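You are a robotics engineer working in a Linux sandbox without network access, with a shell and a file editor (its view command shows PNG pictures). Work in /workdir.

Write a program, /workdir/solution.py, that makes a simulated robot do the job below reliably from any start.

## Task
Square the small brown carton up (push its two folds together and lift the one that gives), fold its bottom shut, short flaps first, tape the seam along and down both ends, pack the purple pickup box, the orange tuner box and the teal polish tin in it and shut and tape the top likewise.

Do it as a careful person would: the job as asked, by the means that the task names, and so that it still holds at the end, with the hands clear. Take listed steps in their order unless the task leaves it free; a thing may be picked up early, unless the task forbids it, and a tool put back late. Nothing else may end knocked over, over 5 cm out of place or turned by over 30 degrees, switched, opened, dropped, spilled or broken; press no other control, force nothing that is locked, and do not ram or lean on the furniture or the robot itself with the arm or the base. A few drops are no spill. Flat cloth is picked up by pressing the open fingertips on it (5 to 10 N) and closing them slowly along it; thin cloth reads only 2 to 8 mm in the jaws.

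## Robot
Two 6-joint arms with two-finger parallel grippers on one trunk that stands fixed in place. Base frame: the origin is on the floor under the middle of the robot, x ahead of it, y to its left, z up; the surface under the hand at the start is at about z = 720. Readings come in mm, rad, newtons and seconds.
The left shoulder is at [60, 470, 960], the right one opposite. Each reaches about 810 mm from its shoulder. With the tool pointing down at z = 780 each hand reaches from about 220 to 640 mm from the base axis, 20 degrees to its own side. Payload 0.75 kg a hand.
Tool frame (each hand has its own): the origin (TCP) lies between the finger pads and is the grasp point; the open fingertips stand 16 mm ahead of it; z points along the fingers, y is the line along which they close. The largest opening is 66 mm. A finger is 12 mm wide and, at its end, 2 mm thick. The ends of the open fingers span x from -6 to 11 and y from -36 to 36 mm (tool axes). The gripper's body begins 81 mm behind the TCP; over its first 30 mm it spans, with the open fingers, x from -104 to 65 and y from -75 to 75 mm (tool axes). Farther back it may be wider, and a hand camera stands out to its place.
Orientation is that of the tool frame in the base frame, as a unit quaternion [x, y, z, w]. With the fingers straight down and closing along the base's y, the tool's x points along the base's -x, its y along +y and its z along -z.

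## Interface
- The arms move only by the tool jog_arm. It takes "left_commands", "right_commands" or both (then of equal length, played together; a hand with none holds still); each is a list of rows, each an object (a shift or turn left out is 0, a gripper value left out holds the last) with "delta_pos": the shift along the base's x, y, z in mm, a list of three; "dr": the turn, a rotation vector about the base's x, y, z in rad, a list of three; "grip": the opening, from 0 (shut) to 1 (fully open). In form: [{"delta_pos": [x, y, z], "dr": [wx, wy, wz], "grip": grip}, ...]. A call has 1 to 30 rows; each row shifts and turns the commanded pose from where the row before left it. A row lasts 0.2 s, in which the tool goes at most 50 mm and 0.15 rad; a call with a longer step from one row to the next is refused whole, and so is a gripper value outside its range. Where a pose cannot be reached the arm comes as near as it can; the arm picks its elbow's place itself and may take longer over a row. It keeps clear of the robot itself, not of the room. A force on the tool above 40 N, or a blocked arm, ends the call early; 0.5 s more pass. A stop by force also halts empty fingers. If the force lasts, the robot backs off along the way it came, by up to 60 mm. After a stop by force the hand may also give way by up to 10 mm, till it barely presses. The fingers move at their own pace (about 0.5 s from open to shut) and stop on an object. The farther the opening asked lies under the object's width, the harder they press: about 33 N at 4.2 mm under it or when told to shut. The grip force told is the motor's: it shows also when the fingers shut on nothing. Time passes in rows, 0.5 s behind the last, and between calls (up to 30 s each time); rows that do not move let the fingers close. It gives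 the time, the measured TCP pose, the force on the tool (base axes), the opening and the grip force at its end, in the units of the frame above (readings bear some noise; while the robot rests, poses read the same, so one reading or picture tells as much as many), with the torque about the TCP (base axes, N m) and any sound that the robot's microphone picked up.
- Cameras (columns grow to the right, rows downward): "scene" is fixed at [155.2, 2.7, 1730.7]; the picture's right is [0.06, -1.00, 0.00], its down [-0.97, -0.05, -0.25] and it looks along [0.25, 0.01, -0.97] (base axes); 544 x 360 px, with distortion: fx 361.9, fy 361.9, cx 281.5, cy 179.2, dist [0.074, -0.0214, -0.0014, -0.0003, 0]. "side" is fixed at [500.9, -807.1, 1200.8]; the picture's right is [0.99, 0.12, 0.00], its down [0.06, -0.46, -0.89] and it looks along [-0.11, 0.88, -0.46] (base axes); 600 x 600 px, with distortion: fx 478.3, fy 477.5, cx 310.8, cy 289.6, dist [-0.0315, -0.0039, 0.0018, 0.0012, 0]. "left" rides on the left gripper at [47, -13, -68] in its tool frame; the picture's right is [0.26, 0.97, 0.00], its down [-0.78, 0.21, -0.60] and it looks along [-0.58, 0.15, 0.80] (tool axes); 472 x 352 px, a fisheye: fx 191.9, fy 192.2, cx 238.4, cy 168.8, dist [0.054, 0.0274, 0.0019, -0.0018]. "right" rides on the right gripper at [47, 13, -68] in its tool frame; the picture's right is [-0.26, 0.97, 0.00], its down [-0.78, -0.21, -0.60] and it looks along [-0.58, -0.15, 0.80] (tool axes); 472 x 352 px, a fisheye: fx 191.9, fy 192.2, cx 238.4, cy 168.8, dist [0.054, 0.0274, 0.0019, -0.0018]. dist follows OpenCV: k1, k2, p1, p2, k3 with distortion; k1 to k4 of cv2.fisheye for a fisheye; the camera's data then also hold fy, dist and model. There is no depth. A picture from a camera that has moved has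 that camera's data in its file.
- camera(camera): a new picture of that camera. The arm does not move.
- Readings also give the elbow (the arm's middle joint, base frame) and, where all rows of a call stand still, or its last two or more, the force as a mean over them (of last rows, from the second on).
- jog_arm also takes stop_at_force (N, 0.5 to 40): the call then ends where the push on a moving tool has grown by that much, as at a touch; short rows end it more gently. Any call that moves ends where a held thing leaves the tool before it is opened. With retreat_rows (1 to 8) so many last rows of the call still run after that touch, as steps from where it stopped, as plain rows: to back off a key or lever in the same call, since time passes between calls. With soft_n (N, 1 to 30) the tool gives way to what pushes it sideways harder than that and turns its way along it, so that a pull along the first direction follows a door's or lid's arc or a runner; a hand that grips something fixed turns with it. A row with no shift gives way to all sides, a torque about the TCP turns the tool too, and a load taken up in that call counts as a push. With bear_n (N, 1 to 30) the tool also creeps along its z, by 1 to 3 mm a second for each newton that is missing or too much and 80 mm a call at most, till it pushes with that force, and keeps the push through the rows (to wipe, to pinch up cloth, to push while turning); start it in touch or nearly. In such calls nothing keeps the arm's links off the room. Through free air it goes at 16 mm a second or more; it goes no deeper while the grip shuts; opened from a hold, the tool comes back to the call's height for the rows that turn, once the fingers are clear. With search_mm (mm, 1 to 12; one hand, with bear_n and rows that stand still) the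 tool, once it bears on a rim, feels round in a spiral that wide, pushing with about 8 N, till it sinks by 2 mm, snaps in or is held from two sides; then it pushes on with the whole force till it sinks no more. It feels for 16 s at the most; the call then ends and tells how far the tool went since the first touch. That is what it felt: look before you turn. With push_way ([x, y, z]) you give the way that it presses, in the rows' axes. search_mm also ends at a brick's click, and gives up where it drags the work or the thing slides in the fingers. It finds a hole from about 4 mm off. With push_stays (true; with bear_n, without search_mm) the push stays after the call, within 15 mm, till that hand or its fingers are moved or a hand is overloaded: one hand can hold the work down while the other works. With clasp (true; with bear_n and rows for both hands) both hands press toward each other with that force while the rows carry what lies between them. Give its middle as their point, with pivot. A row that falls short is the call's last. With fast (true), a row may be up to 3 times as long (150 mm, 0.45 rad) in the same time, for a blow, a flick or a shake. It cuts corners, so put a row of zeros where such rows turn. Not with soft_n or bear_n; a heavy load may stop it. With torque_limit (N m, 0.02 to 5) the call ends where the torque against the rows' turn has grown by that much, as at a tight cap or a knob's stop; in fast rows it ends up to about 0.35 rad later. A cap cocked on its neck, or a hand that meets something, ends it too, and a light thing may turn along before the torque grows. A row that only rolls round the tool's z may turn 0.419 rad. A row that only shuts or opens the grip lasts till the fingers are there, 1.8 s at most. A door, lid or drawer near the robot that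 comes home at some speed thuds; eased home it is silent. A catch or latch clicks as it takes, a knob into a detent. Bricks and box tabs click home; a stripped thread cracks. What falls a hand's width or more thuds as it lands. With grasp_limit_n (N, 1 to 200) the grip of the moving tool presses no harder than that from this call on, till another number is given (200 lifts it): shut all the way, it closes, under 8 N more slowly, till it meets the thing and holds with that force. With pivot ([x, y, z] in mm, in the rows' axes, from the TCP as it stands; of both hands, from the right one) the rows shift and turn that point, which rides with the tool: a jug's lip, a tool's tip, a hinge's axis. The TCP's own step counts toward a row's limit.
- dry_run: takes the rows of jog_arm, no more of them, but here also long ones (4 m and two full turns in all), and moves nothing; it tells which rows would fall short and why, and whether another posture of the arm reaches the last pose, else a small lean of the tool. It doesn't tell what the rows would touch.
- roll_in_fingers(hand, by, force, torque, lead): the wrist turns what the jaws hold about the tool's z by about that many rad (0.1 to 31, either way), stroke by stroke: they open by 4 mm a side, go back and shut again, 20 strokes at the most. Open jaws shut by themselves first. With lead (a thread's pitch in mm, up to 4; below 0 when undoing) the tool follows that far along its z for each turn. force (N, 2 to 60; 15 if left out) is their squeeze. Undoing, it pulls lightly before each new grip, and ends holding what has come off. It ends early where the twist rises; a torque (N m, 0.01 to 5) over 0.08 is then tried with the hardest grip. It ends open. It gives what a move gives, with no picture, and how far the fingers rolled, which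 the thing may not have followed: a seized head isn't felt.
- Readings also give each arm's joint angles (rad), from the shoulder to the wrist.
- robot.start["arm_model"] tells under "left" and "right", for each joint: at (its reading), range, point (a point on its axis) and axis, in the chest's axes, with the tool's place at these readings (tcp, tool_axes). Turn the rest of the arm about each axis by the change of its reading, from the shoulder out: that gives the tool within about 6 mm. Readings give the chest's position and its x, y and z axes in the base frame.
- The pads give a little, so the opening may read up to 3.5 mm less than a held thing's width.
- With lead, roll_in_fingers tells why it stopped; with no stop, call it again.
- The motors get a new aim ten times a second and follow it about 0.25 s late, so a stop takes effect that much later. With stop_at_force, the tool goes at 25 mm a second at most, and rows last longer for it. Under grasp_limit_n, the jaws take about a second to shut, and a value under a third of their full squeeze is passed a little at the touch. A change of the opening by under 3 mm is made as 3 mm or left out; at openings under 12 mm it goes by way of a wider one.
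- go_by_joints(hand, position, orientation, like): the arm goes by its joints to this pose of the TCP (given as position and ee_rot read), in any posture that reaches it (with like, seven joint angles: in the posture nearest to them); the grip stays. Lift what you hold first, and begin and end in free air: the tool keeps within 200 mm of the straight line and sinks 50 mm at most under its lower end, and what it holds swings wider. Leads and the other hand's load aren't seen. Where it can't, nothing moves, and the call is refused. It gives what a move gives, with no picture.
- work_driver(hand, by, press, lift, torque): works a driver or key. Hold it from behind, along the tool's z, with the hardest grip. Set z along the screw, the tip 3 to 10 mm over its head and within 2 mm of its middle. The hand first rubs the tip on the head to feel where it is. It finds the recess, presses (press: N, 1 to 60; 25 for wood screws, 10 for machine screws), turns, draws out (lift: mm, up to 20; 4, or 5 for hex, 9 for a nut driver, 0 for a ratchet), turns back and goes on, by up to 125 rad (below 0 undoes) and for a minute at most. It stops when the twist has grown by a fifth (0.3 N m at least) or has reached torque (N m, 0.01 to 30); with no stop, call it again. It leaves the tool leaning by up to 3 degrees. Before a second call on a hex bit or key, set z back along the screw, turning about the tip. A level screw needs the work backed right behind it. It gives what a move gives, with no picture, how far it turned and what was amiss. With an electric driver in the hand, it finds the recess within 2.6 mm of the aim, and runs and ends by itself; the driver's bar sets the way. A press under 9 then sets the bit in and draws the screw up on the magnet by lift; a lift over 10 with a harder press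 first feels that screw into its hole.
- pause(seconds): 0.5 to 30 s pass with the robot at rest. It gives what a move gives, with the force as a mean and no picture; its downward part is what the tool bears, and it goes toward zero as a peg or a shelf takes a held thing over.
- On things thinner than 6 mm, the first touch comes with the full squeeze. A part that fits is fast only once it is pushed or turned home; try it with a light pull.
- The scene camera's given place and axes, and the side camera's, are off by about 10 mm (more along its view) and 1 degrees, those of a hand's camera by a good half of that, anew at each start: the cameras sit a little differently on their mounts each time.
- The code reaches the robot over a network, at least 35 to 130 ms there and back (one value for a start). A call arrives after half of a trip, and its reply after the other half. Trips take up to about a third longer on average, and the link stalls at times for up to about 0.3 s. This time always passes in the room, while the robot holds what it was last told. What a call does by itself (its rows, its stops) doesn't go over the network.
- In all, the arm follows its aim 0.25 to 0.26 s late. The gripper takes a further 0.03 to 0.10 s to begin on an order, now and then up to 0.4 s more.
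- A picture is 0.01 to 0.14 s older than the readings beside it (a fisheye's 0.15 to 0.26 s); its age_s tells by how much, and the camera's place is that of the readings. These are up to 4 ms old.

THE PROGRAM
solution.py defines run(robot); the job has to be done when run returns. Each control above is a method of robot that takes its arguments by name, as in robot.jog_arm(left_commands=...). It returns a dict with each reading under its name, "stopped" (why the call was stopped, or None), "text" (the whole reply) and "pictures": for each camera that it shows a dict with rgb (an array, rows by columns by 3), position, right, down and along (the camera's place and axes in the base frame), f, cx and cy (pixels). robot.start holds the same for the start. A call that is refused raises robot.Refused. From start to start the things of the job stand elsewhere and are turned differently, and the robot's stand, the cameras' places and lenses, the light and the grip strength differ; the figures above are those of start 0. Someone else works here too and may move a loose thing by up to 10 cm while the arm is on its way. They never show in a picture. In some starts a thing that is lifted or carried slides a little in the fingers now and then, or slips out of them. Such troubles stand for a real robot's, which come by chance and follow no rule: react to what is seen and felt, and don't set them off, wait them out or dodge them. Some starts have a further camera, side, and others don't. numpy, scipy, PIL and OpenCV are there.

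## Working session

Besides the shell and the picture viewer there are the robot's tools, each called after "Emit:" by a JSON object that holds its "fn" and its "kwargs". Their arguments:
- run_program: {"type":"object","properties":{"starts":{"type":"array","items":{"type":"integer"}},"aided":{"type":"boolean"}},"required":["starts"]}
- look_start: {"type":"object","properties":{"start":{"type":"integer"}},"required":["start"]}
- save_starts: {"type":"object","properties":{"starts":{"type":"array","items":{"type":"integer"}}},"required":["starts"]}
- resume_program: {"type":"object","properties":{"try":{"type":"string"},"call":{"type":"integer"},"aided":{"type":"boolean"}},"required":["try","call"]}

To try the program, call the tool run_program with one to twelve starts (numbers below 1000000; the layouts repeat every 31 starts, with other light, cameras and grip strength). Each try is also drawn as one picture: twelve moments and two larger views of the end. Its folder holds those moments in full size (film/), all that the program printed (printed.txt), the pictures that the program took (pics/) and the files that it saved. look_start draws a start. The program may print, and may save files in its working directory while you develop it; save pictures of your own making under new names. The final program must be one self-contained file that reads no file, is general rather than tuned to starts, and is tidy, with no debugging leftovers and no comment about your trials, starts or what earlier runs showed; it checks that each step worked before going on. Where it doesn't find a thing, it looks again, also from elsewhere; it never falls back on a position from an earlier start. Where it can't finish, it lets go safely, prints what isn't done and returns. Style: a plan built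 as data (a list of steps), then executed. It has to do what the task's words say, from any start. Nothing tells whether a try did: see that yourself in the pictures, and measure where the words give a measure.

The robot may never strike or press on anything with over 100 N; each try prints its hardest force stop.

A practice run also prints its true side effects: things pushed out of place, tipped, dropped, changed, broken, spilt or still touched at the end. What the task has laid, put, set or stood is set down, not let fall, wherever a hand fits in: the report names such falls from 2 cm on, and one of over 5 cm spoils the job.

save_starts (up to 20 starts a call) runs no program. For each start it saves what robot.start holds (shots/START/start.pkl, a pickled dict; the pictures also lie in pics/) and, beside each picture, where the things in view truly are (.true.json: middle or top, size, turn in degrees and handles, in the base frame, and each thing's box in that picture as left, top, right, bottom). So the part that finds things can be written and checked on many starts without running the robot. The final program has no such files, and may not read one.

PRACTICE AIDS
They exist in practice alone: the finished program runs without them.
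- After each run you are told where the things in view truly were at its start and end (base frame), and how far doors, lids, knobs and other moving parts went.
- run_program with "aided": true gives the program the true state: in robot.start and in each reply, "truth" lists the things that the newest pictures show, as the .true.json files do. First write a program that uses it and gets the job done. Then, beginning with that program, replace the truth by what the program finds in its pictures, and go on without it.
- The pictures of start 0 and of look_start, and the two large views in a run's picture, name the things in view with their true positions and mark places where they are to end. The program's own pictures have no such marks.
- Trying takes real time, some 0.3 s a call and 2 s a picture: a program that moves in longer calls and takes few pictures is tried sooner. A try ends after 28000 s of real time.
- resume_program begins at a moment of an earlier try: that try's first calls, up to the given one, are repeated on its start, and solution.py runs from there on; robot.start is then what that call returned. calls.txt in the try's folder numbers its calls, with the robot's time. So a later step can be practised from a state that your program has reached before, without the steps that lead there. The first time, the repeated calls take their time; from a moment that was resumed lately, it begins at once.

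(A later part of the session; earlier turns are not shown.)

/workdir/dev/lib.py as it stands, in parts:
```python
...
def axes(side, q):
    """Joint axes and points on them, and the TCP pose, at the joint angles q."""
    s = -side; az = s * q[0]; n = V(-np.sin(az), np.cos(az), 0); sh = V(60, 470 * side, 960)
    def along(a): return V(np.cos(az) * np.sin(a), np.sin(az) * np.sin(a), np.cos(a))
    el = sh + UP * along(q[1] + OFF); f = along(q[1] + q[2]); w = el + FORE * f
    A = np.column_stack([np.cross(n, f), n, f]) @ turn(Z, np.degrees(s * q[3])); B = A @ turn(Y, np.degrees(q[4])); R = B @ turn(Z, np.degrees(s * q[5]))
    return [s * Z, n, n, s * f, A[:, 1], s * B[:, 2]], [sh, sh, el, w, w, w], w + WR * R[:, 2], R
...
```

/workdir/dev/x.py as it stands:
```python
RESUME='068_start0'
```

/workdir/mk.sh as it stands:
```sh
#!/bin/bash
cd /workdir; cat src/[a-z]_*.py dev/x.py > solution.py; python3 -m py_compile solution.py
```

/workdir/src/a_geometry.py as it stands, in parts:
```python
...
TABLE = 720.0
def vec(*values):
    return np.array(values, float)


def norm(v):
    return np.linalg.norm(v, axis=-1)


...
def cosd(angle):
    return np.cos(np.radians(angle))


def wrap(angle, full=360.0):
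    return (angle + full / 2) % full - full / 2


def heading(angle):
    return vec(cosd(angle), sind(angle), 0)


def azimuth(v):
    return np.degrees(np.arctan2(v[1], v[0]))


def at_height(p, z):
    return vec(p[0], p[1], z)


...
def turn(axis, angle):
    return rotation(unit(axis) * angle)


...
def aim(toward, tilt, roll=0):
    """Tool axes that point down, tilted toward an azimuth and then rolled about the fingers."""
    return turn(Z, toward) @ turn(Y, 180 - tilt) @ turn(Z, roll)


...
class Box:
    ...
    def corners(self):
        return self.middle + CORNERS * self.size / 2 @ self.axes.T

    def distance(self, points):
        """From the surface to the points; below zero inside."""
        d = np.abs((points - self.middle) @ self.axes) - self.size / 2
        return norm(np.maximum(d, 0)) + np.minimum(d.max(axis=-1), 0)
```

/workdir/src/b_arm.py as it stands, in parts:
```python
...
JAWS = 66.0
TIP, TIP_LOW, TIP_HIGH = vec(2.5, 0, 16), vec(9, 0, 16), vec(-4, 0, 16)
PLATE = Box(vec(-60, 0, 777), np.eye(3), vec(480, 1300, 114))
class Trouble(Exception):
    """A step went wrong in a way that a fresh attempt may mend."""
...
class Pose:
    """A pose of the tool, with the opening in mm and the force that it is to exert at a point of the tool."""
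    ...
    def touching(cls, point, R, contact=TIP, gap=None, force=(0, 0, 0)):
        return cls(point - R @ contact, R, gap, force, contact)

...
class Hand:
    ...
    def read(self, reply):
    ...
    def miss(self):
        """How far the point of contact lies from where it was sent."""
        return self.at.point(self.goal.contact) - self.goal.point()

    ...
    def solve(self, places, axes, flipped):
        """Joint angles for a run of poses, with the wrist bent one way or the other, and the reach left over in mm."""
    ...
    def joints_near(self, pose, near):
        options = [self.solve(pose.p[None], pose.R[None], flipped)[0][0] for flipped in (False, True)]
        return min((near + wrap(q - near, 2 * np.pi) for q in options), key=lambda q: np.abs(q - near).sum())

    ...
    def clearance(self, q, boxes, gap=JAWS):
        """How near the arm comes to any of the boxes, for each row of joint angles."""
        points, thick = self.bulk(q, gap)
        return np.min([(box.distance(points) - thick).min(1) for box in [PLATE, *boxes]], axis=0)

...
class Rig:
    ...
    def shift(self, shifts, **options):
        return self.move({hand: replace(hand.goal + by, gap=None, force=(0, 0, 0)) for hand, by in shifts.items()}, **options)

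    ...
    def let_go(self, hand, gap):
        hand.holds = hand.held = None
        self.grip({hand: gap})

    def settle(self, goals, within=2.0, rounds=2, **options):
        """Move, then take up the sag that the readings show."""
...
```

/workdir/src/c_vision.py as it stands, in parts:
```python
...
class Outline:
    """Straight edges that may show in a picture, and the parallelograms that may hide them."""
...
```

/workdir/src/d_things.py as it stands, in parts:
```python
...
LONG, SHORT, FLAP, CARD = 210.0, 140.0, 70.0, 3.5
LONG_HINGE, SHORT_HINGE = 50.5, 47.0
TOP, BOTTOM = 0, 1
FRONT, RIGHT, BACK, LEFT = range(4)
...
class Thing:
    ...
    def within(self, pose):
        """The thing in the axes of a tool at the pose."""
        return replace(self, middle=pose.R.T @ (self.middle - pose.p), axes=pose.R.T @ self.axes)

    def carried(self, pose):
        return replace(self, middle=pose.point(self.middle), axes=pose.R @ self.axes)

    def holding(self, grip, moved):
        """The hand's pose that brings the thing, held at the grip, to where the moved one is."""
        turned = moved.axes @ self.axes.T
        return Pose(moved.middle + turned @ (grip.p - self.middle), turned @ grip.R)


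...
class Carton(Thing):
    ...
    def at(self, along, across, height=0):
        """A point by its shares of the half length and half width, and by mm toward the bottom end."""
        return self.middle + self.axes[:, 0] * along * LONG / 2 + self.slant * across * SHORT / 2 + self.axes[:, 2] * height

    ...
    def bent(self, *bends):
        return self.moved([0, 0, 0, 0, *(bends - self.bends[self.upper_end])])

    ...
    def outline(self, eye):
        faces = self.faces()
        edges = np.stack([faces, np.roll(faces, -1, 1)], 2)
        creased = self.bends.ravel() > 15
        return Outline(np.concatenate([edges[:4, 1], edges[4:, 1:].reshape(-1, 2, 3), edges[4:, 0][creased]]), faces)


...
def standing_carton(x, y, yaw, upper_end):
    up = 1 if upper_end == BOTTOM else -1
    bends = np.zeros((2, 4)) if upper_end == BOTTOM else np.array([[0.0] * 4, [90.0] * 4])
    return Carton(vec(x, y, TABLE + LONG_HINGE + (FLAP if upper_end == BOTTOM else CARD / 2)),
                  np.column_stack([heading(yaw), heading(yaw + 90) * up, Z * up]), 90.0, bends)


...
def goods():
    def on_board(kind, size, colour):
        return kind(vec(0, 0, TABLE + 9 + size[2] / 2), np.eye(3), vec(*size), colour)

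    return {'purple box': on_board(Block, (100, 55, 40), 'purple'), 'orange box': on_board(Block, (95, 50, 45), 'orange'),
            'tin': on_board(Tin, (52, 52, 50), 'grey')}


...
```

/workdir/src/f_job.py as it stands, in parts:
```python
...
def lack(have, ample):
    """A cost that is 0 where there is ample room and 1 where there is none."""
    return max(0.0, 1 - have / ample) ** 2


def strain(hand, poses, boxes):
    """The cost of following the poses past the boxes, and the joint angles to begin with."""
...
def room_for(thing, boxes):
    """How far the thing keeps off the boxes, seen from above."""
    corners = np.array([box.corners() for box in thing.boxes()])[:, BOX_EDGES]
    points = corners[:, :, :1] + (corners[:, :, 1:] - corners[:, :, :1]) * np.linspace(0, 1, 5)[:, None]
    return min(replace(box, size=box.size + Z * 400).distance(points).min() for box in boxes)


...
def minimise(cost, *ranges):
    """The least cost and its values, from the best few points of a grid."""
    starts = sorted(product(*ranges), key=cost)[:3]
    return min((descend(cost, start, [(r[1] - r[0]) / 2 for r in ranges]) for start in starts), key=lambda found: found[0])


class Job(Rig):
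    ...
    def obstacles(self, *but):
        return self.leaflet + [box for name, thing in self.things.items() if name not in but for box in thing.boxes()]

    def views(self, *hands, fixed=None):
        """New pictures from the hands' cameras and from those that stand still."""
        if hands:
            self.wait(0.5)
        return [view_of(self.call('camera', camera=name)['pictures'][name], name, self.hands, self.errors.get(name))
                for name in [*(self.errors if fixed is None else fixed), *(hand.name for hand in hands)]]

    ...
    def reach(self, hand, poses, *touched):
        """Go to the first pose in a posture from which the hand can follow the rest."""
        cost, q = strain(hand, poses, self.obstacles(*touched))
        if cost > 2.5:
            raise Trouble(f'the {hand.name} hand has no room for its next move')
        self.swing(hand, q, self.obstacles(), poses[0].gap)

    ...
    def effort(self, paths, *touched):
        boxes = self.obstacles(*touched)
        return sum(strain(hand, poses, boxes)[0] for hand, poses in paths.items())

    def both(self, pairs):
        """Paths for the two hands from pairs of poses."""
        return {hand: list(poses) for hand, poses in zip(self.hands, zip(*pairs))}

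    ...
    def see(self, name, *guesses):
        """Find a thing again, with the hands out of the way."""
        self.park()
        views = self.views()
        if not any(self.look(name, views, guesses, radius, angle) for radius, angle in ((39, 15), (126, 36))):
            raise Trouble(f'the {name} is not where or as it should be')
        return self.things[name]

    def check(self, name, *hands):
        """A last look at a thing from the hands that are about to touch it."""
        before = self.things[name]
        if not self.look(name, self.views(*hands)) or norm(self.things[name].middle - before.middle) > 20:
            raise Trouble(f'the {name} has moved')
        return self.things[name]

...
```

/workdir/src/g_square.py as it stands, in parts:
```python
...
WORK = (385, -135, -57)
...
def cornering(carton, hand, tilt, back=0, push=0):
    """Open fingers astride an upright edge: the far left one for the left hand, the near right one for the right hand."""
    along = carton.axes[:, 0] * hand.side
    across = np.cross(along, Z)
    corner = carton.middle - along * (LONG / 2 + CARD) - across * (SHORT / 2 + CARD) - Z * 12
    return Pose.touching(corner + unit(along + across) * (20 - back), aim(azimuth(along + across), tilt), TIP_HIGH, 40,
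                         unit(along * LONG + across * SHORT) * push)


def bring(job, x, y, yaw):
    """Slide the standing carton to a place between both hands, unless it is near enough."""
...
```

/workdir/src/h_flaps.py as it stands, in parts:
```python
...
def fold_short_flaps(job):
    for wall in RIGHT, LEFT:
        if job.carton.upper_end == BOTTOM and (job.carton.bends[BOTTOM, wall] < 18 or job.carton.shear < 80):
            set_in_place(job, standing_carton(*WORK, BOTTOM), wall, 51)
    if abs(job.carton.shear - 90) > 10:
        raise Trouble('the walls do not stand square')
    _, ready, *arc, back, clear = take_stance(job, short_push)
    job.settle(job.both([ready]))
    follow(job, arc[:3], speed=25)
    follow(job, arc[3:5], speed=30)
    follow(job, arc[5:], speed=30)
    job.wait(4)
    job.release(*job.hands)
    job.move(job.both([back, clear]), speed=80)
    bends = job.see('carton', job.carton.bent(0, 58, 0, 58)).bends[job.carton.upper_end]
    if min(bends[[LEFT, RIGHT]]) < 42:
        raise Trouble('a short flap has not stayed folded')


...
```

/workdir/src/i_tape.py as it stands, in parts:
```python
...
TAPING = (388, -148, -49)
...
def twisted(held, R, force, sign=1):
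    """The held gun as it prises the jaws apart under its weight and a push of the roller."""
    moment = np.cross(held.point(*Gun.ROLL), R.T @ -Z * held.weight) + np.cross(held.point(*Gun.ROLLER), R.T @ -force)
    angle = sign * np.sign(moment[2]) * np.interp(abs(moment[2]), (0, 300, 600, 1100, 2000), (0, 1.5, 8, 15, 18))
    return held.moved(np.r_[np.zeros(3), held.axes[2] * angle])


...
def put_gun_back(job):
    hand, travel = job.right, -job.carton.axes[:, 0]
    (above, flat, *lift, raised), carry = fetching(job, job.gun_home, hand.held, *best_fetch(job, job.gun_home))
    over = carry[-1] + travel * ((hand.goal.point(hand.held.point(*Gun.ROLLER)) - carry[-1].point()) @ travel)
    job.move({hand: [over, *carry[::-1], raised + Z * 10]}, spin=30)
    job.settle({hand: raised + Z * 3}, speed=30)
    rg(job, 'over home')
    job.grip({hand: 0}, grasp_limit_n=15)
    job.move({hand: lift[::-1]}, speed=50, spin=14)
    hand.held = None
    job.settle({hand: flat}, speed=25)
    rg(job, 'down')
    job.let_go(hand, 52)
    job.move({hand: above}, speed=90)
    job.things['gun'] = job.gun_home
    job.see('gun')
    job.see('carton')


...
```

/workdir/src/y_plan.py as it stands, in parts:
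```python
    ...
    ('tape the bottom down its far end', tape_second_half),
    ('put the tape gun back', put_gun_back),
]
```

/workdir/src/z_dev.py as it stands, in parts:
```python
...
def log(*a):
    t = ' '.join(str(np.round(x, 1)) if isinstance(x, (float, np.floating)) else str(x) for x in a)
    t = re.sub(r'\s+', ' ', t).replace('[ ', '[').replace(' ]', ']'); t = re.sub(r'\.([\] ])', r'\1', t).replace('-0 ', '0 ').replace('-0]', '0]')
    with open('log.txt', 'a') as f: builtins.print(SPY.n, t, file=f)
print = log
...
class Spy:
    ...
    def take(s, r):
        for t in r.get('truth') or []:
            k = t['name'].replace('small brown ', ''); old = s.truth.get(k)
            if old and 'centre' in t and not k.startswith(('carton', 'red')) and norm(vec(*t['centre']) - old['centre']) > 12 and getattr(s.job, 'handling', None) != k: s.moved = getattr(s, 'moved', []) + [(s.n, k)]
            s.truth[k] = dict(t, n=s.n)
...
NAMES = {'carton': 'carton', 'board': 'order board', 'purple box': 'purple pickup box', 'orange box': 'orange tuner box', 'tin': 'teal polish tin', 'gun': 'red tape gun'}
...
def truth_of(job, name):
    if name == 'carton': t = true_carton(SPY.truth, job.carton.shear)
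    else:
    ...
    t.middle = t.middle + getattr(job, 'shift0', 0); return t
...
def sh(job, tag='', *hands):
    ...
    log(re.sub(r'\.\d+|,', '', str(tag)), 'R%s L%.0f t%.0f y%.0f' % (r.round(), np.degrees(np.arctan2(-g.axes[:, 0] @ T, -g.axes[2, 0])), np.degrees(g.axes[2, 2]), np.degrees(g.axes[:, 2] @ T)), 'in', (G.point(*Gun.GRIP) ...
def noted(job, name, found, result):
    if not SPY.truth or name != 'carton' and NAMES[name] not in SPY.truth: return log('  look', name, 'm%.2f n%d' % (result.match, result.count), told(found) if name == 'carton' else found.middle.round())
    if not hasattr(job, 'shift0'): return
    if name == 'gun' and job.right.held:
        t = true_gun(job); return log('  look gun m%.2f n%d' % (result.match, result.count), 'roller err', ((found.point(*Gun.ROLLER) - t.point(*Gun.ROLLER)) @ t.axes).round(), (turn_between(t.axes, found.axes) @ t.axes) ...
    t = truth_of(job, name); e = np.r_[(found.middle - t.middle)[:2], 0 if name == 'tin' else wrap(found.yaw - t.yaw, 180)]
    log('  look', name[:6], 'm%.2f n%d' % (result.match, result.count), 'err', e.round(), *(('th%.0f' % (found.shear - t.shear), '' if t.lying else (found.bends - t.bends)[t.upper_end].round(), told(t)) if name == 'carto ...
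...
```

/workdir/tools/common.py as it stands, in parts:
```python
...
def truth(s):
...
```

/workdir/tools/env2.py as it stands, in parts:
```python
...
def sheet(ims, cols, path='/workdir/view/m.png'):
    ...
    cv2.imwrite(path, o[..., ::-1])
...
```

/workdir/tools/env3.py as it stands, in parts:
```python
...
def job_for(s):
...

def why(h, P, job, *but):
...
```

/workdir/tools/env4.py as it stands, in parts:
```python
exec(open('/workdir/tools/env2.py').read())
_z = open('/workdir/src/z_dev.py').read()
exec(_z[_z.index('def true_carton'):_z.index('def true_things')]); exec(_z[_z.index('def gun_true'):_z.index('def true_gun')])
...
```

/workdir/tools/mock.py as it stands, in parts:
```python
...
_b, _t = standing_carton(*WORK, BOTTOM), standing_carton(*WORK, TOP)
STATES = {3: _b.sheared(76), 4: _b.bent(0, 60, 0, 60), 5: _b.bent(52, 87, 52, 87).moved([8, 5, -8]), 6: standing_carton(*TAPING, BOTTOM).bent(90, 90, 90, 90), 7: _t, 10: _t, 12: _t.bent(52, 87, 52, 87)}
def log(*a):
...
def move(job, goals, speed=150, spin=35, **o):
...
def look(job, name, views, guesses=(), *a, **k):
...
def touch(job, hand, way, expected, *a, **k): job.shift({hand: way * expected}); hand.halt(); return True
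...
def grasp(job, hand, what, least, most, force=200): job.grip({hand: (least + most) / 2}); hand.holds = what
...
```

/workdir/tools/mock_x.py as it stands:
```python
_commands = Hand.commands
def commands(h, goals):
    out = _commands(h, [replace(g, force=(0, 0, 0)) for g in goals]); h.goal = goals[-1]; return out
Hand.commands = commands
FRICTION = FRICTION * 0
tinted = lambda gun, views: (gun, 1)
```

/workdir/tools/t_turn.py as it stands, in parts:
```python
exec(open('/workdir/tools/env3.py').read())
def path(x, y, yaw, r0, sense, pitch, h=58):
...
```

```bash
cd /workdir && cat > src/j_pack.py <<'EOF'


# ---------------------------------------------------------------------------------------------------------------------
# Turning the carton over and packing it
# ---------------------------------------------------------------------------------------------------------------------
TURNING = (385, -130, -70)
AXLE, FLOOR = 60, TABLE + 2 * CARD
SLOTS = {'purple box': 54, 'orange box': -54, 'tin': 0}


def clasping(carton, stance, height, angle, back, push):
    """The left tip, on which the carton turns, and the right fingers, which turn it by its other end wall."""
    along, middle = carton.axes[:, 0], at_height(carton.middle, TABLE + height)
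    half = along * (LONG / 2 + CARD + back)
    driver = turn(along, angle) @ aim(carton.yaw + 180, 90 - 12 * cosd(angle), 180)
    return (Pose.touching(middle - half + Z * 8, aim(carton.yaw + stance[0], stance[1]), TIP_HIGH, 0, along * push),
            Pose.touching(middle + half, driver, TIP, 40, -along * push))


def turning(carton, stance):
    start = 2 * LONG_HINGE + FLAP - AXLE
    return [clasping(carton, stance, *stage) for stage in (
        (start + 60, 0, 45, 0), (start, 0, 25, 0), (start, 0, 4, 0), (start, 0, 0, 13),
        *((180, angle, 0, 13) for angle in range(0, 181, 15)),
        (AXLE + 35, 180, 0, 13), (AXLE, 180, 0, 13), (AXLE, 180, 0, 1), (AXLE + 4, 180, 30, 0), (AXLE + 150, 180, 45, 0))]


def turn_over(job):
    if job.carton.upper_end == TOP:
        return
    bring(job, *TURNING)
    stances = list(product((-15, -25, 0, 15), (54, 48, 60)))
    stance = min(stances, key=lambda stance: round(job.effort(job.both(turning(job.carton, stance)), 'carton'), 1))
    for hand, path in job.both(turning(job.carton, stance)).items():
        job.reach(hand, path, 'carton')
    carton = job.check('carton', *job.hands)
    _, ready, near, clasped, lifted, *rolls, low, down, eased, back, clear = turning(carton, stance)
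    job.settle(job.both([ready]))
    job.move(job.both([near, clasped]), speed=25)
    sh(job, 'clasped %s' % (stance,), *job.hands)
    job.move(job.both([lifted]), speed=50)
    sh(job, 'lifted', *job.hands)
    for k in range(0, 12, 4):
        job.move(job.both(rolls[k:k + 4]), spin=28)
        sh(job, 'rolled', *job.hands)
    job.move(job.both([low]), speed=50)
    sh(job, 'low', *job.hands)
    job.move(job.both([down]), speed=20)
    sh(job, 'down', *job.hands)
    job.move(job.both([eased]), speed=30)
    sh(job, 'eased', *job.hands)
    job.move(job.both([back, clear]), speed=70)
    job.things['carton'] = standing_carton(*carton.middle[:2], carton.yaw, TOP)
    job.see('carton')


def astride(thing, side, tilt, ahead=0, depth=8):
    """Open fingers across a box or a tin. The tool points, and is tilted, along it or so far to the side."""
    return Pose(thing.middle + heading(thing.yaw + side) * ahead + Z * (thing.size[2] / 2 - depth), aim(thing.yaw + side, tilt), JAWS)


def sides_of(thing):
    return range(0, 360, 20 if isinstance(thing, Tin) else 180)


def packing_grip(thing, side):
    """The hand has to keep to the carton's far wall, so it takes a box off its middle."""
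    return astride(thing, side, 20, -5 if isinstance(thing, Tin) else 20, -1)


def stowing(carton, thing, grip, along):
    """From the grip into the carton, so far along it. Near an end the hand leans, to stay clear of the short flap."""
    far, lean = heading(carton.yaw + 90), 20 * np.sign(along) * (abs(along) > 30)
    end = Pose(carton.middle + carton.axes[:, 0] * along + far * 26, turn(far, -lean) @ aim(carton.yaw + 90, 20))
    end = end + Z * (FLOOR - thing.within(grip).carried(end).boxes()[0].corners()[:, 2].min())
    inward, high = carton.axes[:, 0] * -lean * 0.6, TABLE + 255
    return [replace(grip, p=at_height(grip.p, high), gap=None), replace(end, p=at_height(end.p + inward, high)),
            end + (Z * 60 + inward), end]


def carrying_effort(job, hand, name, thing, grip, path):
    """The cost of taking the thing by the grip and going along the path."""
    return (strain(hand, [grip + Z * 70, grip, *path], job.obstacles(name, 'carton'))[0]
            + lack(hand.clearance(hand.joints_near(grip, hand.joints)[None], [hull_of(job.carton)])[0], 25))


def hull_of(carton):
    return Box(carton.middle + Z * FLAP / 2, carton.axes, vec(LONG, SHORT, 2 * LONG_HINGE + FLAP) + 2 * CARD)


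def best_packing(job, name, thing):
    """The least cost at which the right hand packs the thing from where it is, and the side from which it grips."""
    def cost(side):
        grip = packing_grip(thing, side)
        return carrying_effort(job, job.right, name, thing, grip, stowing(job.carton, thing, grip, SLOTS[name]))

    outward = azimuth(thing.middle - job.right.shoulder) - thing.yaw
    side = min(sides_of(thing), key=lambda side: abs(wrap(side - outward)))
    return cost(side), side


def pick(job, hand, name, gripping, force):
    """Take a box or the tin, after a last look with the hand's own camera."""
    job.check(name)
    job.look(name, job.views(hand, fixed=()))
    thing = job.things[name]
    grip = gripping(thing)
    job.settle({hand: grip + Z * 32}, within=1.5, speed=70)
    job.move({hand: grip}, speed=40)
    ri(job, 'astride', hand, name)
    if hand.miss[2] > 7:
        raise Trouble(f'a finger has landed on the {name}')
    job.grasp(hand, name, thing.size[1] - 6, thing.size[1] + 4, force)
    held = job.things.pop(name).within(hand.at)
    hand.held = replace(held, middle=held.middle * (1, 0, 1))
    ri(job, 'held', hand, name)
    return thing, hand.held.carried(grip).holding(grip, thing)


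def set_down(job, hand, name, end, gap):
    job.settle({hand: end + Z * 12}, speed=60)
    ri(job, 'low', hand, name)
    if not job.touch(hand, -Z, 12):
        raise Trouble(f'the {name} does not touch down')
    ri(job, 'down', hand, name)
    thing = hand.held.carried(hand.at)
    job.things[name] = replace(thing, middle=at_height(thing.middle, TABLE + thing.size[2] / 2), axes=turn(Z, thing.yaw))
    job.let_go(hand, gap)
    ri(job, 'open', hand, name)


def pass_on(job, name):
    """The left hand sets the thing on a free spot of the table, turned as the right hand needs it."""
    def placed(values):
        return replace(thing, middle=vec(*values[:2], TABLE + thing.size[2] / 2), axes=turn(Z, values[2]))

    def path(grip, goal):
        end = thing.holding(grip, goal)
        return [replace(grip + Z * 75, gap=None), end + Z * 85, end]

    def cost(values, choice):
        grip = astride(thing, *choice)
        return carrying_effort(job, hand, name, thing, grip, path(grip, placed(values))) + abs(choice[1]) / 200

    def spot_cost(values):
        goal = placed(values)
        return (best_packing(job, name, goal)[0] + lack(room_for(goal, [PLATE, *job.obstacles(name)]), 30)
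                + lack(hand.clearance(hand.joints_near(astride(goal, 180, 0), hand.joints)[None], [hull_of(job.carton)])[0], 25))

    hand, thing = job.left, job.things[name]
    least, spot = minimise(spot_cost, range(230, 520, 40), range(-80, 100, 35), range(30, 100, 20))
    turns = [(*spot[:2], spot[2] + side) for side in sides_of(thing)]
    spot, choice = min(product(turns[::len(turns) // 2 if len(turns) < 3 else 3], product(sides_of(thing), (0, 12, -12, 24, -24))), key=lambda option: cost(*option))
    log('  spot', np.round(spot), choice, '%.2f %.2f' % (least, cost(spot, choice)))
    grip = astride(thing, *choice)
    job.reach(hand, [grip + Z * 70, grip, *path(grip, placed(spot))], name, 'carton')
    thing, grip = pick(job, hand, name, lambda thing: astride(thing, *choice), 14)
    *over, end = path(grip, placed(spot))
    job.move({hand: over}, speed=120)
    set_down(job, hand, name, end, JAWS)
    job.shift({hand: Z * 70}, speed=90)
    job.see(name)


def packed(job, name):
    return hull_of(job.carton).distance(job.things[name].middle) < -15


def free_slot(job, name):
    """How far along the carton the thing is to go: the boxes to the ends, the tin midway between them."""
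    boxes = [job.things[other] for other in SLOTS if SLOTS[other] and other != name]
    return SLOTS[name] or np.mean([(box.middle - job.carton.middle) @ job.carton.axes[:, 0] for box in boxes])


def pack(job, name):
    hand = job.right
    if packed(job, name):
        return
    bring(job, *WORK)
    if best_packing(job, name, job.see(name))[0] > 0.9:
        pass_on(job, name)
    thing, along = job.things[name], free_slot(job, name)
    side = best_packing(job, name, thing)[1]
    grip = packing_grip(thing, side)
    job.reach(hand, [grip + Z * 70, grip, *stowing(job.carton, thing, grip, along)], name, 'carton')
    thing, grip = pick(job, hand, name, lambda thing: packing_grip(thing, side), 200)
    high, over, inside, end = stowing(job.carton, thing, grip, along)
    job.move({hand: [high, over]}, speed=120)
    job.settle({hand: over + -Z * 20})
    ri(job, 'over', hand, name)
    job.move({hand: inside}, speed=60)
    set_down(job, hand, name, end, min(JAWS, thing.size[1] + 12))
    job.move({hand: [inside, over]}, speed=70)
    job.things[name].middle[2] += FLOOR - TABLE
    job.see('carton')
    job.see(name)
    if not packed(job, name):
        raise Trouble(f'the {name} is not in the carton')
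EOF
python3 - <<'EOF'
p='/workdir/src/y_plan.py'; s=open(p).read()
s=s.replace("""    ('put the tape gun back', put_gun_back),
""","""    ('put the tape gun back', put_gun_back),
    ('turn the carton over', turn_over),
    ('pack the purple box', pack, 'purple box'),
    ('pack the orange box', pack, 'orange box'),
    ('pack the tin', pack, 'tin'),
    ('fold the short top flaps', fold_short_flaps),
    ('fold the long top flaps', fold_long_flaps),
    ('fetch the tape gun', fetch_gun),
    ('tape the top from its near end', tape_first_half),
    ('tape the top down its far end', tape_second_half),
    ('put the tape gun back', put_gun_back),
""")
open(p,'w').write(s)
p='/workdir/src/z_dev.py'; s=open(p).read()
s=s.replace("def noted(job","""def ri(job, tag, h, name):
    if not SPY.truth: return log(tag)
    t = SPY.truth[NAMES[name]]; c = truth_of(job, 'carton'); m = vec(*t['centre']) + job.shift0; F = turn(Z, c.yaw)
    log(tag, h.name[0], 'e%s f%s o%.0f' % (h.miss.round(), h.force.round(), h.gap), 'in', (h.at.R.T @ (m - h.at.p)).round(), 'C', ((m - c.middle) @ F).round()[:2], 'z', t['foot_top_z'], 'tilt', t['tilt'], 'dy%.0f' % wrap(t['yaw'] - azimuth(h.at.R[:, 1]) + 90, 180), 'C%s d%.0f' % (c.middle[:2].round(), c.yaw), '' if t['n'] == SPY.n else 'old')
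def noted(job""")
s=s.replace("not k.startswith(('carton', 'red')) and norm(vec(*t['centre']) - old['centre']) > 12 and getattr(s.job, 'handling', None) != k","not k.startswith(('carton', 'red')) and norm(vec(*t['centre']) - old['centre']) > 12 and not any(h.holds for h in s.job.hands)")
open(p,'w').write(s)
p='/workdir/src/g_square.py'; s=open(p).read()
s=s.replace("- across * (SHORT / 2 + CARD) - Z * 12","- across * (SHORT / 2 + CARD) + Z * (34 if carton.upper_end == TOP else -12)")
open(p,'w').write(s)
p='/workdir/src/h_flaps.py'; s=open(p).read()
s=s.replace("""        raise Trouble('the walls do not stand square')
""","""        raise Trouble('the walls do not stand square')
    bring(job, *WORK)
""")
open(p,'w').write(s)
p='/workdir/src/d_things.py'; s=open(p).read()
s=s.replace("""        creased = self.bends.ravel() > 15
        return Outline(np.concatenate([edges[:4, 1], edges[4:, 1:].reshape(-1, 2, 3), edges[4:, 0][creased]]), faces)""","""        creased, loose = self.bends.ravel() > 15, np.repeat(self.bends[:, [FRONT, BACK]].min(1) < 82, 4)
        return Outline(np.concatenate([edges[:4, 1], edges[4:, 1:][loose].reshape(-1, 2, 3), edges[4:, 0][creased]]), faces)""")
open(p,'w').write(s)
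p='/workdir/src/i_tape.py'; s=open(p).read()
s=s.replace("job.settle({hand: flat}, speed=25)","job.settle({hand: flat + Z * 3}, speed=25)")
s=s.replace("held.axes[2] * angle])","held.axes[2] * angle - Y * sign * abs(angle) / 6])")
open(p,'w').write(s)
p='/workdir/tools/mock.py'; s=open(p).read()
s=s.replace("6: standing_carton(*TAPING, BOTTOM).bent(90, 90, 90, 90), 7: _t, 10: _t, 12: _t.bent(52, 87, 52, 87)}","9: standing_carton(*TAPING, BOTTOM).bent(90, 90, 90, 90), 10: _t, 13: _t, 15: _t.bent(52, 87, 52, 87)}").replace("rg = sh","rg = ri = sh")
open(p,'w').write(s)
EOF
grep -n "creased\|loose" src/d_things.py; ./mk.sh; A=9 B=13 python3 tools/mock.py -v 0 2>&1 | grep -v "^    \(held\|low\|down\|open\|astride\|over\|rolled\)"
```

```text
191:        creased, loose = self.bends.ravel() > 15, np.repeat(self.bends[:, [FRONT, BACK]].min(1) < 82, 4)
192:        return Outline(np.concatenate([edges[:4, 1], edges[4:, 1:][loose].reshape(-1, 2, 3), edges[4:, 0][creased]]), faces)
    == turn the carton over
    near
    shoved
    clasped (-15, 54)
    lifted
    eased
    == pack the purple box
    near
    shoved
      spot [295.  64.  42.] (0, 0) 4.66 0.13
    == pack the orange box
      spot [290.  60.  40.] (0, 0) 5.41 0.03
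    == pack the tin
      spot [365.  86.  30.] (0, 0) 2.98 0.00
0 t [86, 165, 214, 263] calls 105 cpu 18 pack the tin r things [109]:-1 pack the tin r things [121]:-2 pack the tin r things [123]:-2 pack the tin r things [193]:-2
```

```bash
cd /workdir && cat > tools/t_pack.py <<'EOF'
exec(open('/workdir/tools/env3.py').read())
job = job_for(0); job.things['carton'] = standing_carton(*WORK, TOP); R = job.right
for name in SLOTS:
    th = job.things[name]
    for v in ((275, 55, 65), (295, 64, 42), (260, 20, 70), (480, -20, 50)):
        t = replace(th, middle=vec(*v[:2], TABLE + th.size[2] / 2), axes=turn(Z, v[2])); grip = packing_grip(t, 0); P = [grip + Z * 70, grip] + stowing(job.carton, t, grip, SLOTS[name])
        print(name, v, '%.2f' % best_packing(job, name, t)[0], why(R, P, job, name), 'hull', R.clearance(R.joints_near(grip, R.joints)[None], [hull_of(job.carton)]), 'room', room_for(t, job.obstacles(name)).round(), [(R.solve(p.p[None], p.R[None], 0)[1][0]).round() for p in P], P[-1].p)
EOF
python3 tools/t_pack.py | sed 's/np.float64//g'
```

```text
purple box (275, 55, 65) 0.73 room0.31 cl9@2/22 str0 jump0.13 q5[35 68] hull [9.9] room -35.0 [(78.0), (81.0), (43.0), (128.0), (165.0), (172.0)] [ 436.2 -166.1  774.9]
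purple box (295, 64, 42) 0.00 room0.23 cl33@2/22 str0 jump0.17 q5[35 74] hull [25.4] room -35.0 [(57.0), (60.0), (23.0), (128.0), (165.0), (172.0)] [ 436.2 -166.1  774.9]
purple box (260, 20, 70) 2.76 room0.42 cl-4@2/22 str0 jump0.11 q5[30 62] hull [-4.4] room -35.0 [(115.0), (119.0), (78.0), (128.0), (165.0), (172.0)] [ 436.2 -166.1  774.9]
purple box (480, -20, 50) 2.97 room-0.02 cl49@2/20 str0 jump0.43 q5[35 83] hull [-7.7] room -38.0 [(30.0), (33.0), (-2.0), (128.0), (165.0), (172.0)] [ 436.2 -166.1  774.9]
orange box (275, 55, 65) 0.73 room0.32 cl9@2/20 str0 jump0.18 q5[22 68] hull [9.9] room -40.0 [(77.0), (81.0), (43.0), (138.0), (176.0), (177.0)] [377.4 -75.6 778.8]
orange box (295, 64, 42) 0.00 room0.23 cl34@2/20 str0 jump0.25 q5[22 74] hull [25.4] room -40.0 [(57.0), (60.0), (23.0), (138.0), (176.0), (177.0)] [377.4 -75.6 778.8]
orange box (260, 20, 70) 2.66 room0.43 cl-3@2/20 str0 jump0.10 q5[22 62] hull [-3.9] room -40.0 [(115.0), (119.0), (78.0), (138.0), (176.0), (177.0)] [377.4 -75.6 778.8]
orange box (480, -20, 50) 2.97 room-0.02 cl51@2/19 str0 jump0.49 q5[22 83] hull [-7.7] room -43.0 [(29.0), (33.0), (-2.0), (138.0), (176.0), (177.0)] [377.4 -75.6 778.8]
tin (275, 55, 65) 1.82 room0.40 cl1@2/21 str0 jump0.10 q5[25 63] hull [1.1] room -45.0 [(101.0), (106.0), (66.0), (129.0), (169.0), (174.0)] [ 406.8 -120.8  778. ]
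tin (295, 64, 42) 0.72 room0.33 cl16@2/21 str0 jump0.14 q5[25 70] hull [16.1] room -45.0 [(78.0), (83.0), (44.0), (129.0), (169.0), (174.0)] [ 406.8 -120.8  778. ]
tin (260, 20, 70) 3.60 room0.50 cl1@2/21 str0 jump0.10 q5[25 59] hull [-16.] room -45.0 [(139.0), (144.0), (101.0), (129.0), (169.0), (174.0)] [ 406.8 -120.8  778. ]
tin (480, -20, 50) 5.12 room0.21 cl73@2/18 str0 jump0.33 q5[25 73] hull [-31.6] room -48.0 [(53.0), (58.0), (21.0), (129.0), (169.0), (174.0)] [ 406.8 -120.8  778. ]
```

```bash
cd /workdir && python3 - <<'EOF'
p='/workdir/src/j_pack.py'; s=open(p).read()
s=s.replace("lack(room_for(goal, [PLATE, *job.obstacles(name)]), 30)","lack(room_for(goal, [PLATE, hull_of(job.carton), *job.obstacles(name, 'carton')]), 25)")
open(p,'w').write(s)
EOF
./mk.sh; (A=10 B=13 python3 tools/mock.py -v $(seq 0 15) > /tmp/a.txt 2>&1 &  A=10 B=13 python3 tools/mock.py -v $(seq 16 30) > /tmp/b.txt 2>&1; wait); cat /tmp/a.txt /tmp/b.txt | grep -v "^    \(held\|low\|down\|open\|astride\|over\|rolled\|==\)" | sed 's/pack the tin r things \[[0-9]*\]:-\?[0-9]//g; s/   spot//' | tr -d '\n' | sed 's/\(cpu [0-9]*[^[]*\)\( \[\)/\1\n\2/g' | tr -s ' ' | cut -c1-330
```

```text
 [295. 64. 42.] (0, 0) 0.00 0.13 [290. 60. 40.] (0, 0) 0.00 0.03 [305. 95. 80.] (0, 0) 1.10 0.000 t [57, 106, 156] calls 68 cpu 13 
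 [265. 21. 170.] (0, 0) 1.24 0.45 [270. 25. 170.] (0, 0) 1.12 0.27 [250. 29. 48.] (120, 0) 3.11 0.101 t [69, 127, 183] calls 72 cpu 13 pack the tin l things
 [109]:-1 pack the tin l things [161]:-1 pack the tin r plate [109]:0 pack the tin r plate [188]:0 [295. 64. 42.] (0, 0) 0.00 0.13 [290. 60. 40.] (0, 12) 0.00 0.11 [305. 95. 80.] (300, 24) 1.11 0.292 t [58, 109, 159] calls 68 cpu 12 pack the tin l things
 [109]:0 pack the tin l things [161]:0 [230. -98. 90.] (180, 12) 5.79 1.51 [515. -14. 125.] (0, -24) 3.74 0.833 TROUBLE pack the tin the right hand has no room for its next move [('pack', 185), ('reach', 92)]3 t [39, 90] calls 52 cpu 9 pack the orang l plate
 [123]:-4 pack the orang l plate [161]:-5 pack the orang r plate [108]:0 pack the orang r plate [109]:-5 pack the orang r plate [188]:-5 [290. 69. 45.] (0, 0) 0.00 0.15 [290. 60. 220.] (180, 0) 0.00 0.03 [305. 95. 80.] (0, 0) 1.13 0.004 t [59, 111, 166] calls 68 cpu 13 
 [240. -14. 285.] (0, -12) 4.13 1.03 [240. -6. 92.] (0, 0) 3.47 0.72 [245. 29. 315.] (220, 12) 2.64 0.065 t [58, 110, 168] calls 71 cpu 13 pack the purpl l plate
 [121]:1 pack the purpl l plate [123]:1 pack the purpl l plate [161]:1 pack the purpl r plate [109]:-1 pack the purpl r plate [188]:-1 pack the orang r plate [109]:-3 pack the orang r plate [188]:-3 pack the tin l things [109]:0 pack the tin l things [161]:0 pack the tin r plate [109]:-1 pack the tin r plate [188]:-1 [295. 64. 4
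 [290. 69. 45.] (0, 0) 0.00 0.13 [290. 60. 40.] (0, 0) 0.00 0.03 [305. 95. 80.] (280, 24) 1.13 0.137 t [58, 109, 159] calls 68 cpu 12 
 [295. 64. 42.] (0, 0) 0.00 0.13 [290. 60. 40.] (0, 0) 0.00 0.03 [300. 95. 68.] (80, 0) 1.16 0.008 t [64, 121, 175] calls 71 cpu 13 
 [295. 64. 42.] (180, 12) 0.00 0.24 [290. 60. 40.] (180, 0) 0.00 0.03 [305. 95. 80.] (80, 0) 1.11 0.009 t [64, 119, 173] calls 70 cpu 12 
 [290. 69. 225.] (180, -24) 0.00 1.34 [290. 60. 40.] (0, 0) 0.00 0.03 [300. 95. 70.] (80, 0) 1.13 0.0010 t [57, 113, 168] calls 71 cpu 12 ('pack the purpl', 'left', 'LIMIT', '[109]') ('pack the purpl', 'left', 'LIMIT', '[113]') [295. 64. 42.] (0, 0) 0.00 0.13 [290. 60. 40.] (0, 0) 0.00 0.03 [305. 95. 80.] (0, 0) 1.05 0.0011 t [5
 [260. 12. 148.] (0, 0) 1.70 0.52 [265. 21. -32.] (0, 0) 1.51 0.27 [515. -14. 245.] (240, -24) 3.73 0.8312 TROUBLE pack the tin the right hand has no room for its next move [('pack', 185), ('reach', 92)]12 t [69, 128] calls 62 cpu 13 pack the tin l things
 [109]:1 pack the tin l things [161]:1 [285. 42. 32.] (0, 0) 0.19 0.13 [280. 42. 32.] (0, 0) 0.07 0.03 [285. 78. 118.] (260, 12) 1.26 0.1213 t [58, 108, 158] calls 68 cpu 12 
 [290. 69. 45.] (0, 0) 0.00 0.13 [290. 60. 40.] (0, 0) 0.00 0.03 [305. 95. 80.] (0, 0) 1.15 0.0014 t [57, 106, 158] calls 68 cpu 11 
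 [290. 69. 45.] (180, 0) 0.00 0.13 [290. 60. 220.] (0, 0) 0.00 0.03 [305. 95. 80.] (80, 0) 1.12 0.0015 t [64, 119, 173] calls 70 cpu 12 
 [290. 69. 45.] (0, 0) 0.00 0.13 [290. 60. 40.] (0, 0) 0.00 0.03 [305. 95. 200.] (80, -24) 1.13 0.1216 t [59, 111, 164] calls 69 cpu 13 
 [270. 25. 162.] (180, 0) 1.70 0.52 [265. 21. -22.] (0, 0) 1.25 0.27 [250. 34. 30.] (160, 0) 3.02 0.0117 t [56, 111, 167] calls 70 cpu 13 pack the tin l things
 [109]:1 pack the tin l things [161]:1 pack the tin r plate [109]:1 pack the tin r plate [188]:1 [290. 60. 222.] (180, -12) 0.01 0.21 [290. 60. 40.] (0, 0) 0.00 0.03 [290. 86. 78.] (0, 0) 1.17 0.0018 t [58, 112, 168] calls 68 cpu 13 
 [295. 64. 42.] (0, 0) 0.00 0.13 [290. 60. 40.] (0, 0) 0.00 0.03 [305. 95. 80.] (0, 0) 1.09 0.0019 t [57, 106, 157] calls 68 cpu 12 
 [295. 64. 42.] (180, 0) 0.00 0.13 [290. 60. 40.] (0, 0) 0.00 0.03 [305. 95. 80.] (0, 0) 1.08 0.0020 t [62, 111, 162] calls 69 cpu 13 
 [280. 78. 90.] (0, 0) 0.06 0.13 [280. 78. 88.] (0, 0) 0.02 0.03 [285. 91. 218.] (100, 0) 1.33 0.0021 t [61, 115, 169] calls 73 cpu 13 
 [295. 64. 42.] (180, 24) 0.00 4.0022 TROUBLE pack the purple box the left hand has no room for its next move [('pack', 181), ('pass_on', 156), ('reach', 92)]22 t [] calls 2 cpu 2 
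 [295. 64. 42.] (180, 24) 0.00 3.97 [290. 60. 40.] (180, 0) 0.00 0.03 [305. 95. 80.] (80, 0) 1.16 0.0023 t [63, 118, 172] calls 69 cpu 12 ('pack the purpl', 'left', 'LIMIT', '[109]') ('pack the purpl', 'left', 'LIMIT', '[113]') ('pack the purpl', 'left', 'LIMIT', '[159]') [275. 78. 95.] (0, -24) 0.56 0.31 [275. 73. 100.] (0, 0) 
 [109]:-2 pack the tin l things [161]:-2 [290. 69. 45.] (180, 0) 0.00 0.13 [290. 60. 40.] (0, 0) 0.00 0.03 [305. 95. 80.] (220, 0) 1.08 0.0025 t [60, 113, 163] calls 69 cpu 12 pack the tin l things
 [109]:-1 pack the tin l things [161]:-1 [275. 78. 270.] (0, 0) 0.21 0.30 [270. 69. 100.] (180, -24) 0.34 0.16 [280. 108. 98.] (240, 0) 1.57 0.0026 t [58, 113, 169] calls 72 cpu 12 pack the tin l things
 [109]:-1 pack the tin l things [161]:-1 [295. 64. 42.] (180, 0) 0.00 0.20 [290. 60. 40.] (180, 0) 0.00 0.04 [305. 95. 80.] (320, -12) 1.15 0.0627 t [62, 116, 167] calls 70 cpu 13 pack the tin l things
 [109]:-1 pack the tin l things [161]:-1 [275. 34. 32.] (0, 0) 0.41 0.13 [275. 42. -5.] (0, 0) 0.06 0.03 [290. 64. 58.] (40, -12) 1.67 0.0628 t [58, 109, 162] calls 70 cpu 13 pack the tin l things
 [109]:-1 pack the tin l things [161]:-1 [275. 73. 92.] (180, -24) 0.12 0.33 [280. 78. 270.] (180, 0) 0.09 0.13 [285. 78. 18.] (0, 0) 1.36 0.0029 t [61, 116, 168] calls 70 cpu 12 
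 [260. 8. 212.] (180, -12) 3.09 0.20 [265. 16. 212.] (180, -12) 2.83 0.09 [400. 64. 40.] (120, 0) 3.48 0.0030 t [57, 106, 162] calls 70 cpu 12 pack the tin l things
 [109]:-1 pack the tin l things [161]:-1 
```

```bash
cd /workdir && cat > tools/t_top.py <<'EOF'
exec(open('/workdir/tools/env3.py').read())
ims = []
for s in [int(a) for a in sys.argv[1:]] or range(31):
    job = job_for(s); im = np.full((200, 330, 3), 255, np.uint8)
    def poly(b, c): P = b.corners(); cv2.polylines(im, [cv2.convexHull(np.column_stack([(480 - P[:, 1]) * 0.3, (780 - P[:, 0]) * 0.3]).astype(np.int32))], True, c, 1)
    for n, t in job.things.items():
        if n != 'carton':
            for b in t.boxes(): poly(b, {'purple box': (150, 0, 200), 'orange box': (255, 120, 0), 'tin': (0, 150, 150), 'gun': (255, 0, 0)}.get(n, (120, 120, 120)))
    poly(hull_of(standing_carton(*WORK, TOP)), (120, 80, 0)); poly(PLATE, (0, 0, 0)); poly(job.leaflet[0], (0, 0, 255)); cv2.putText(im, str(s), (3, 15), 0, 0.5, (0, 0, 0)); ims.append(im)
sheet(ims, 6)
EOF
python3 tools/t_top.py
```

```text
(no output)
```

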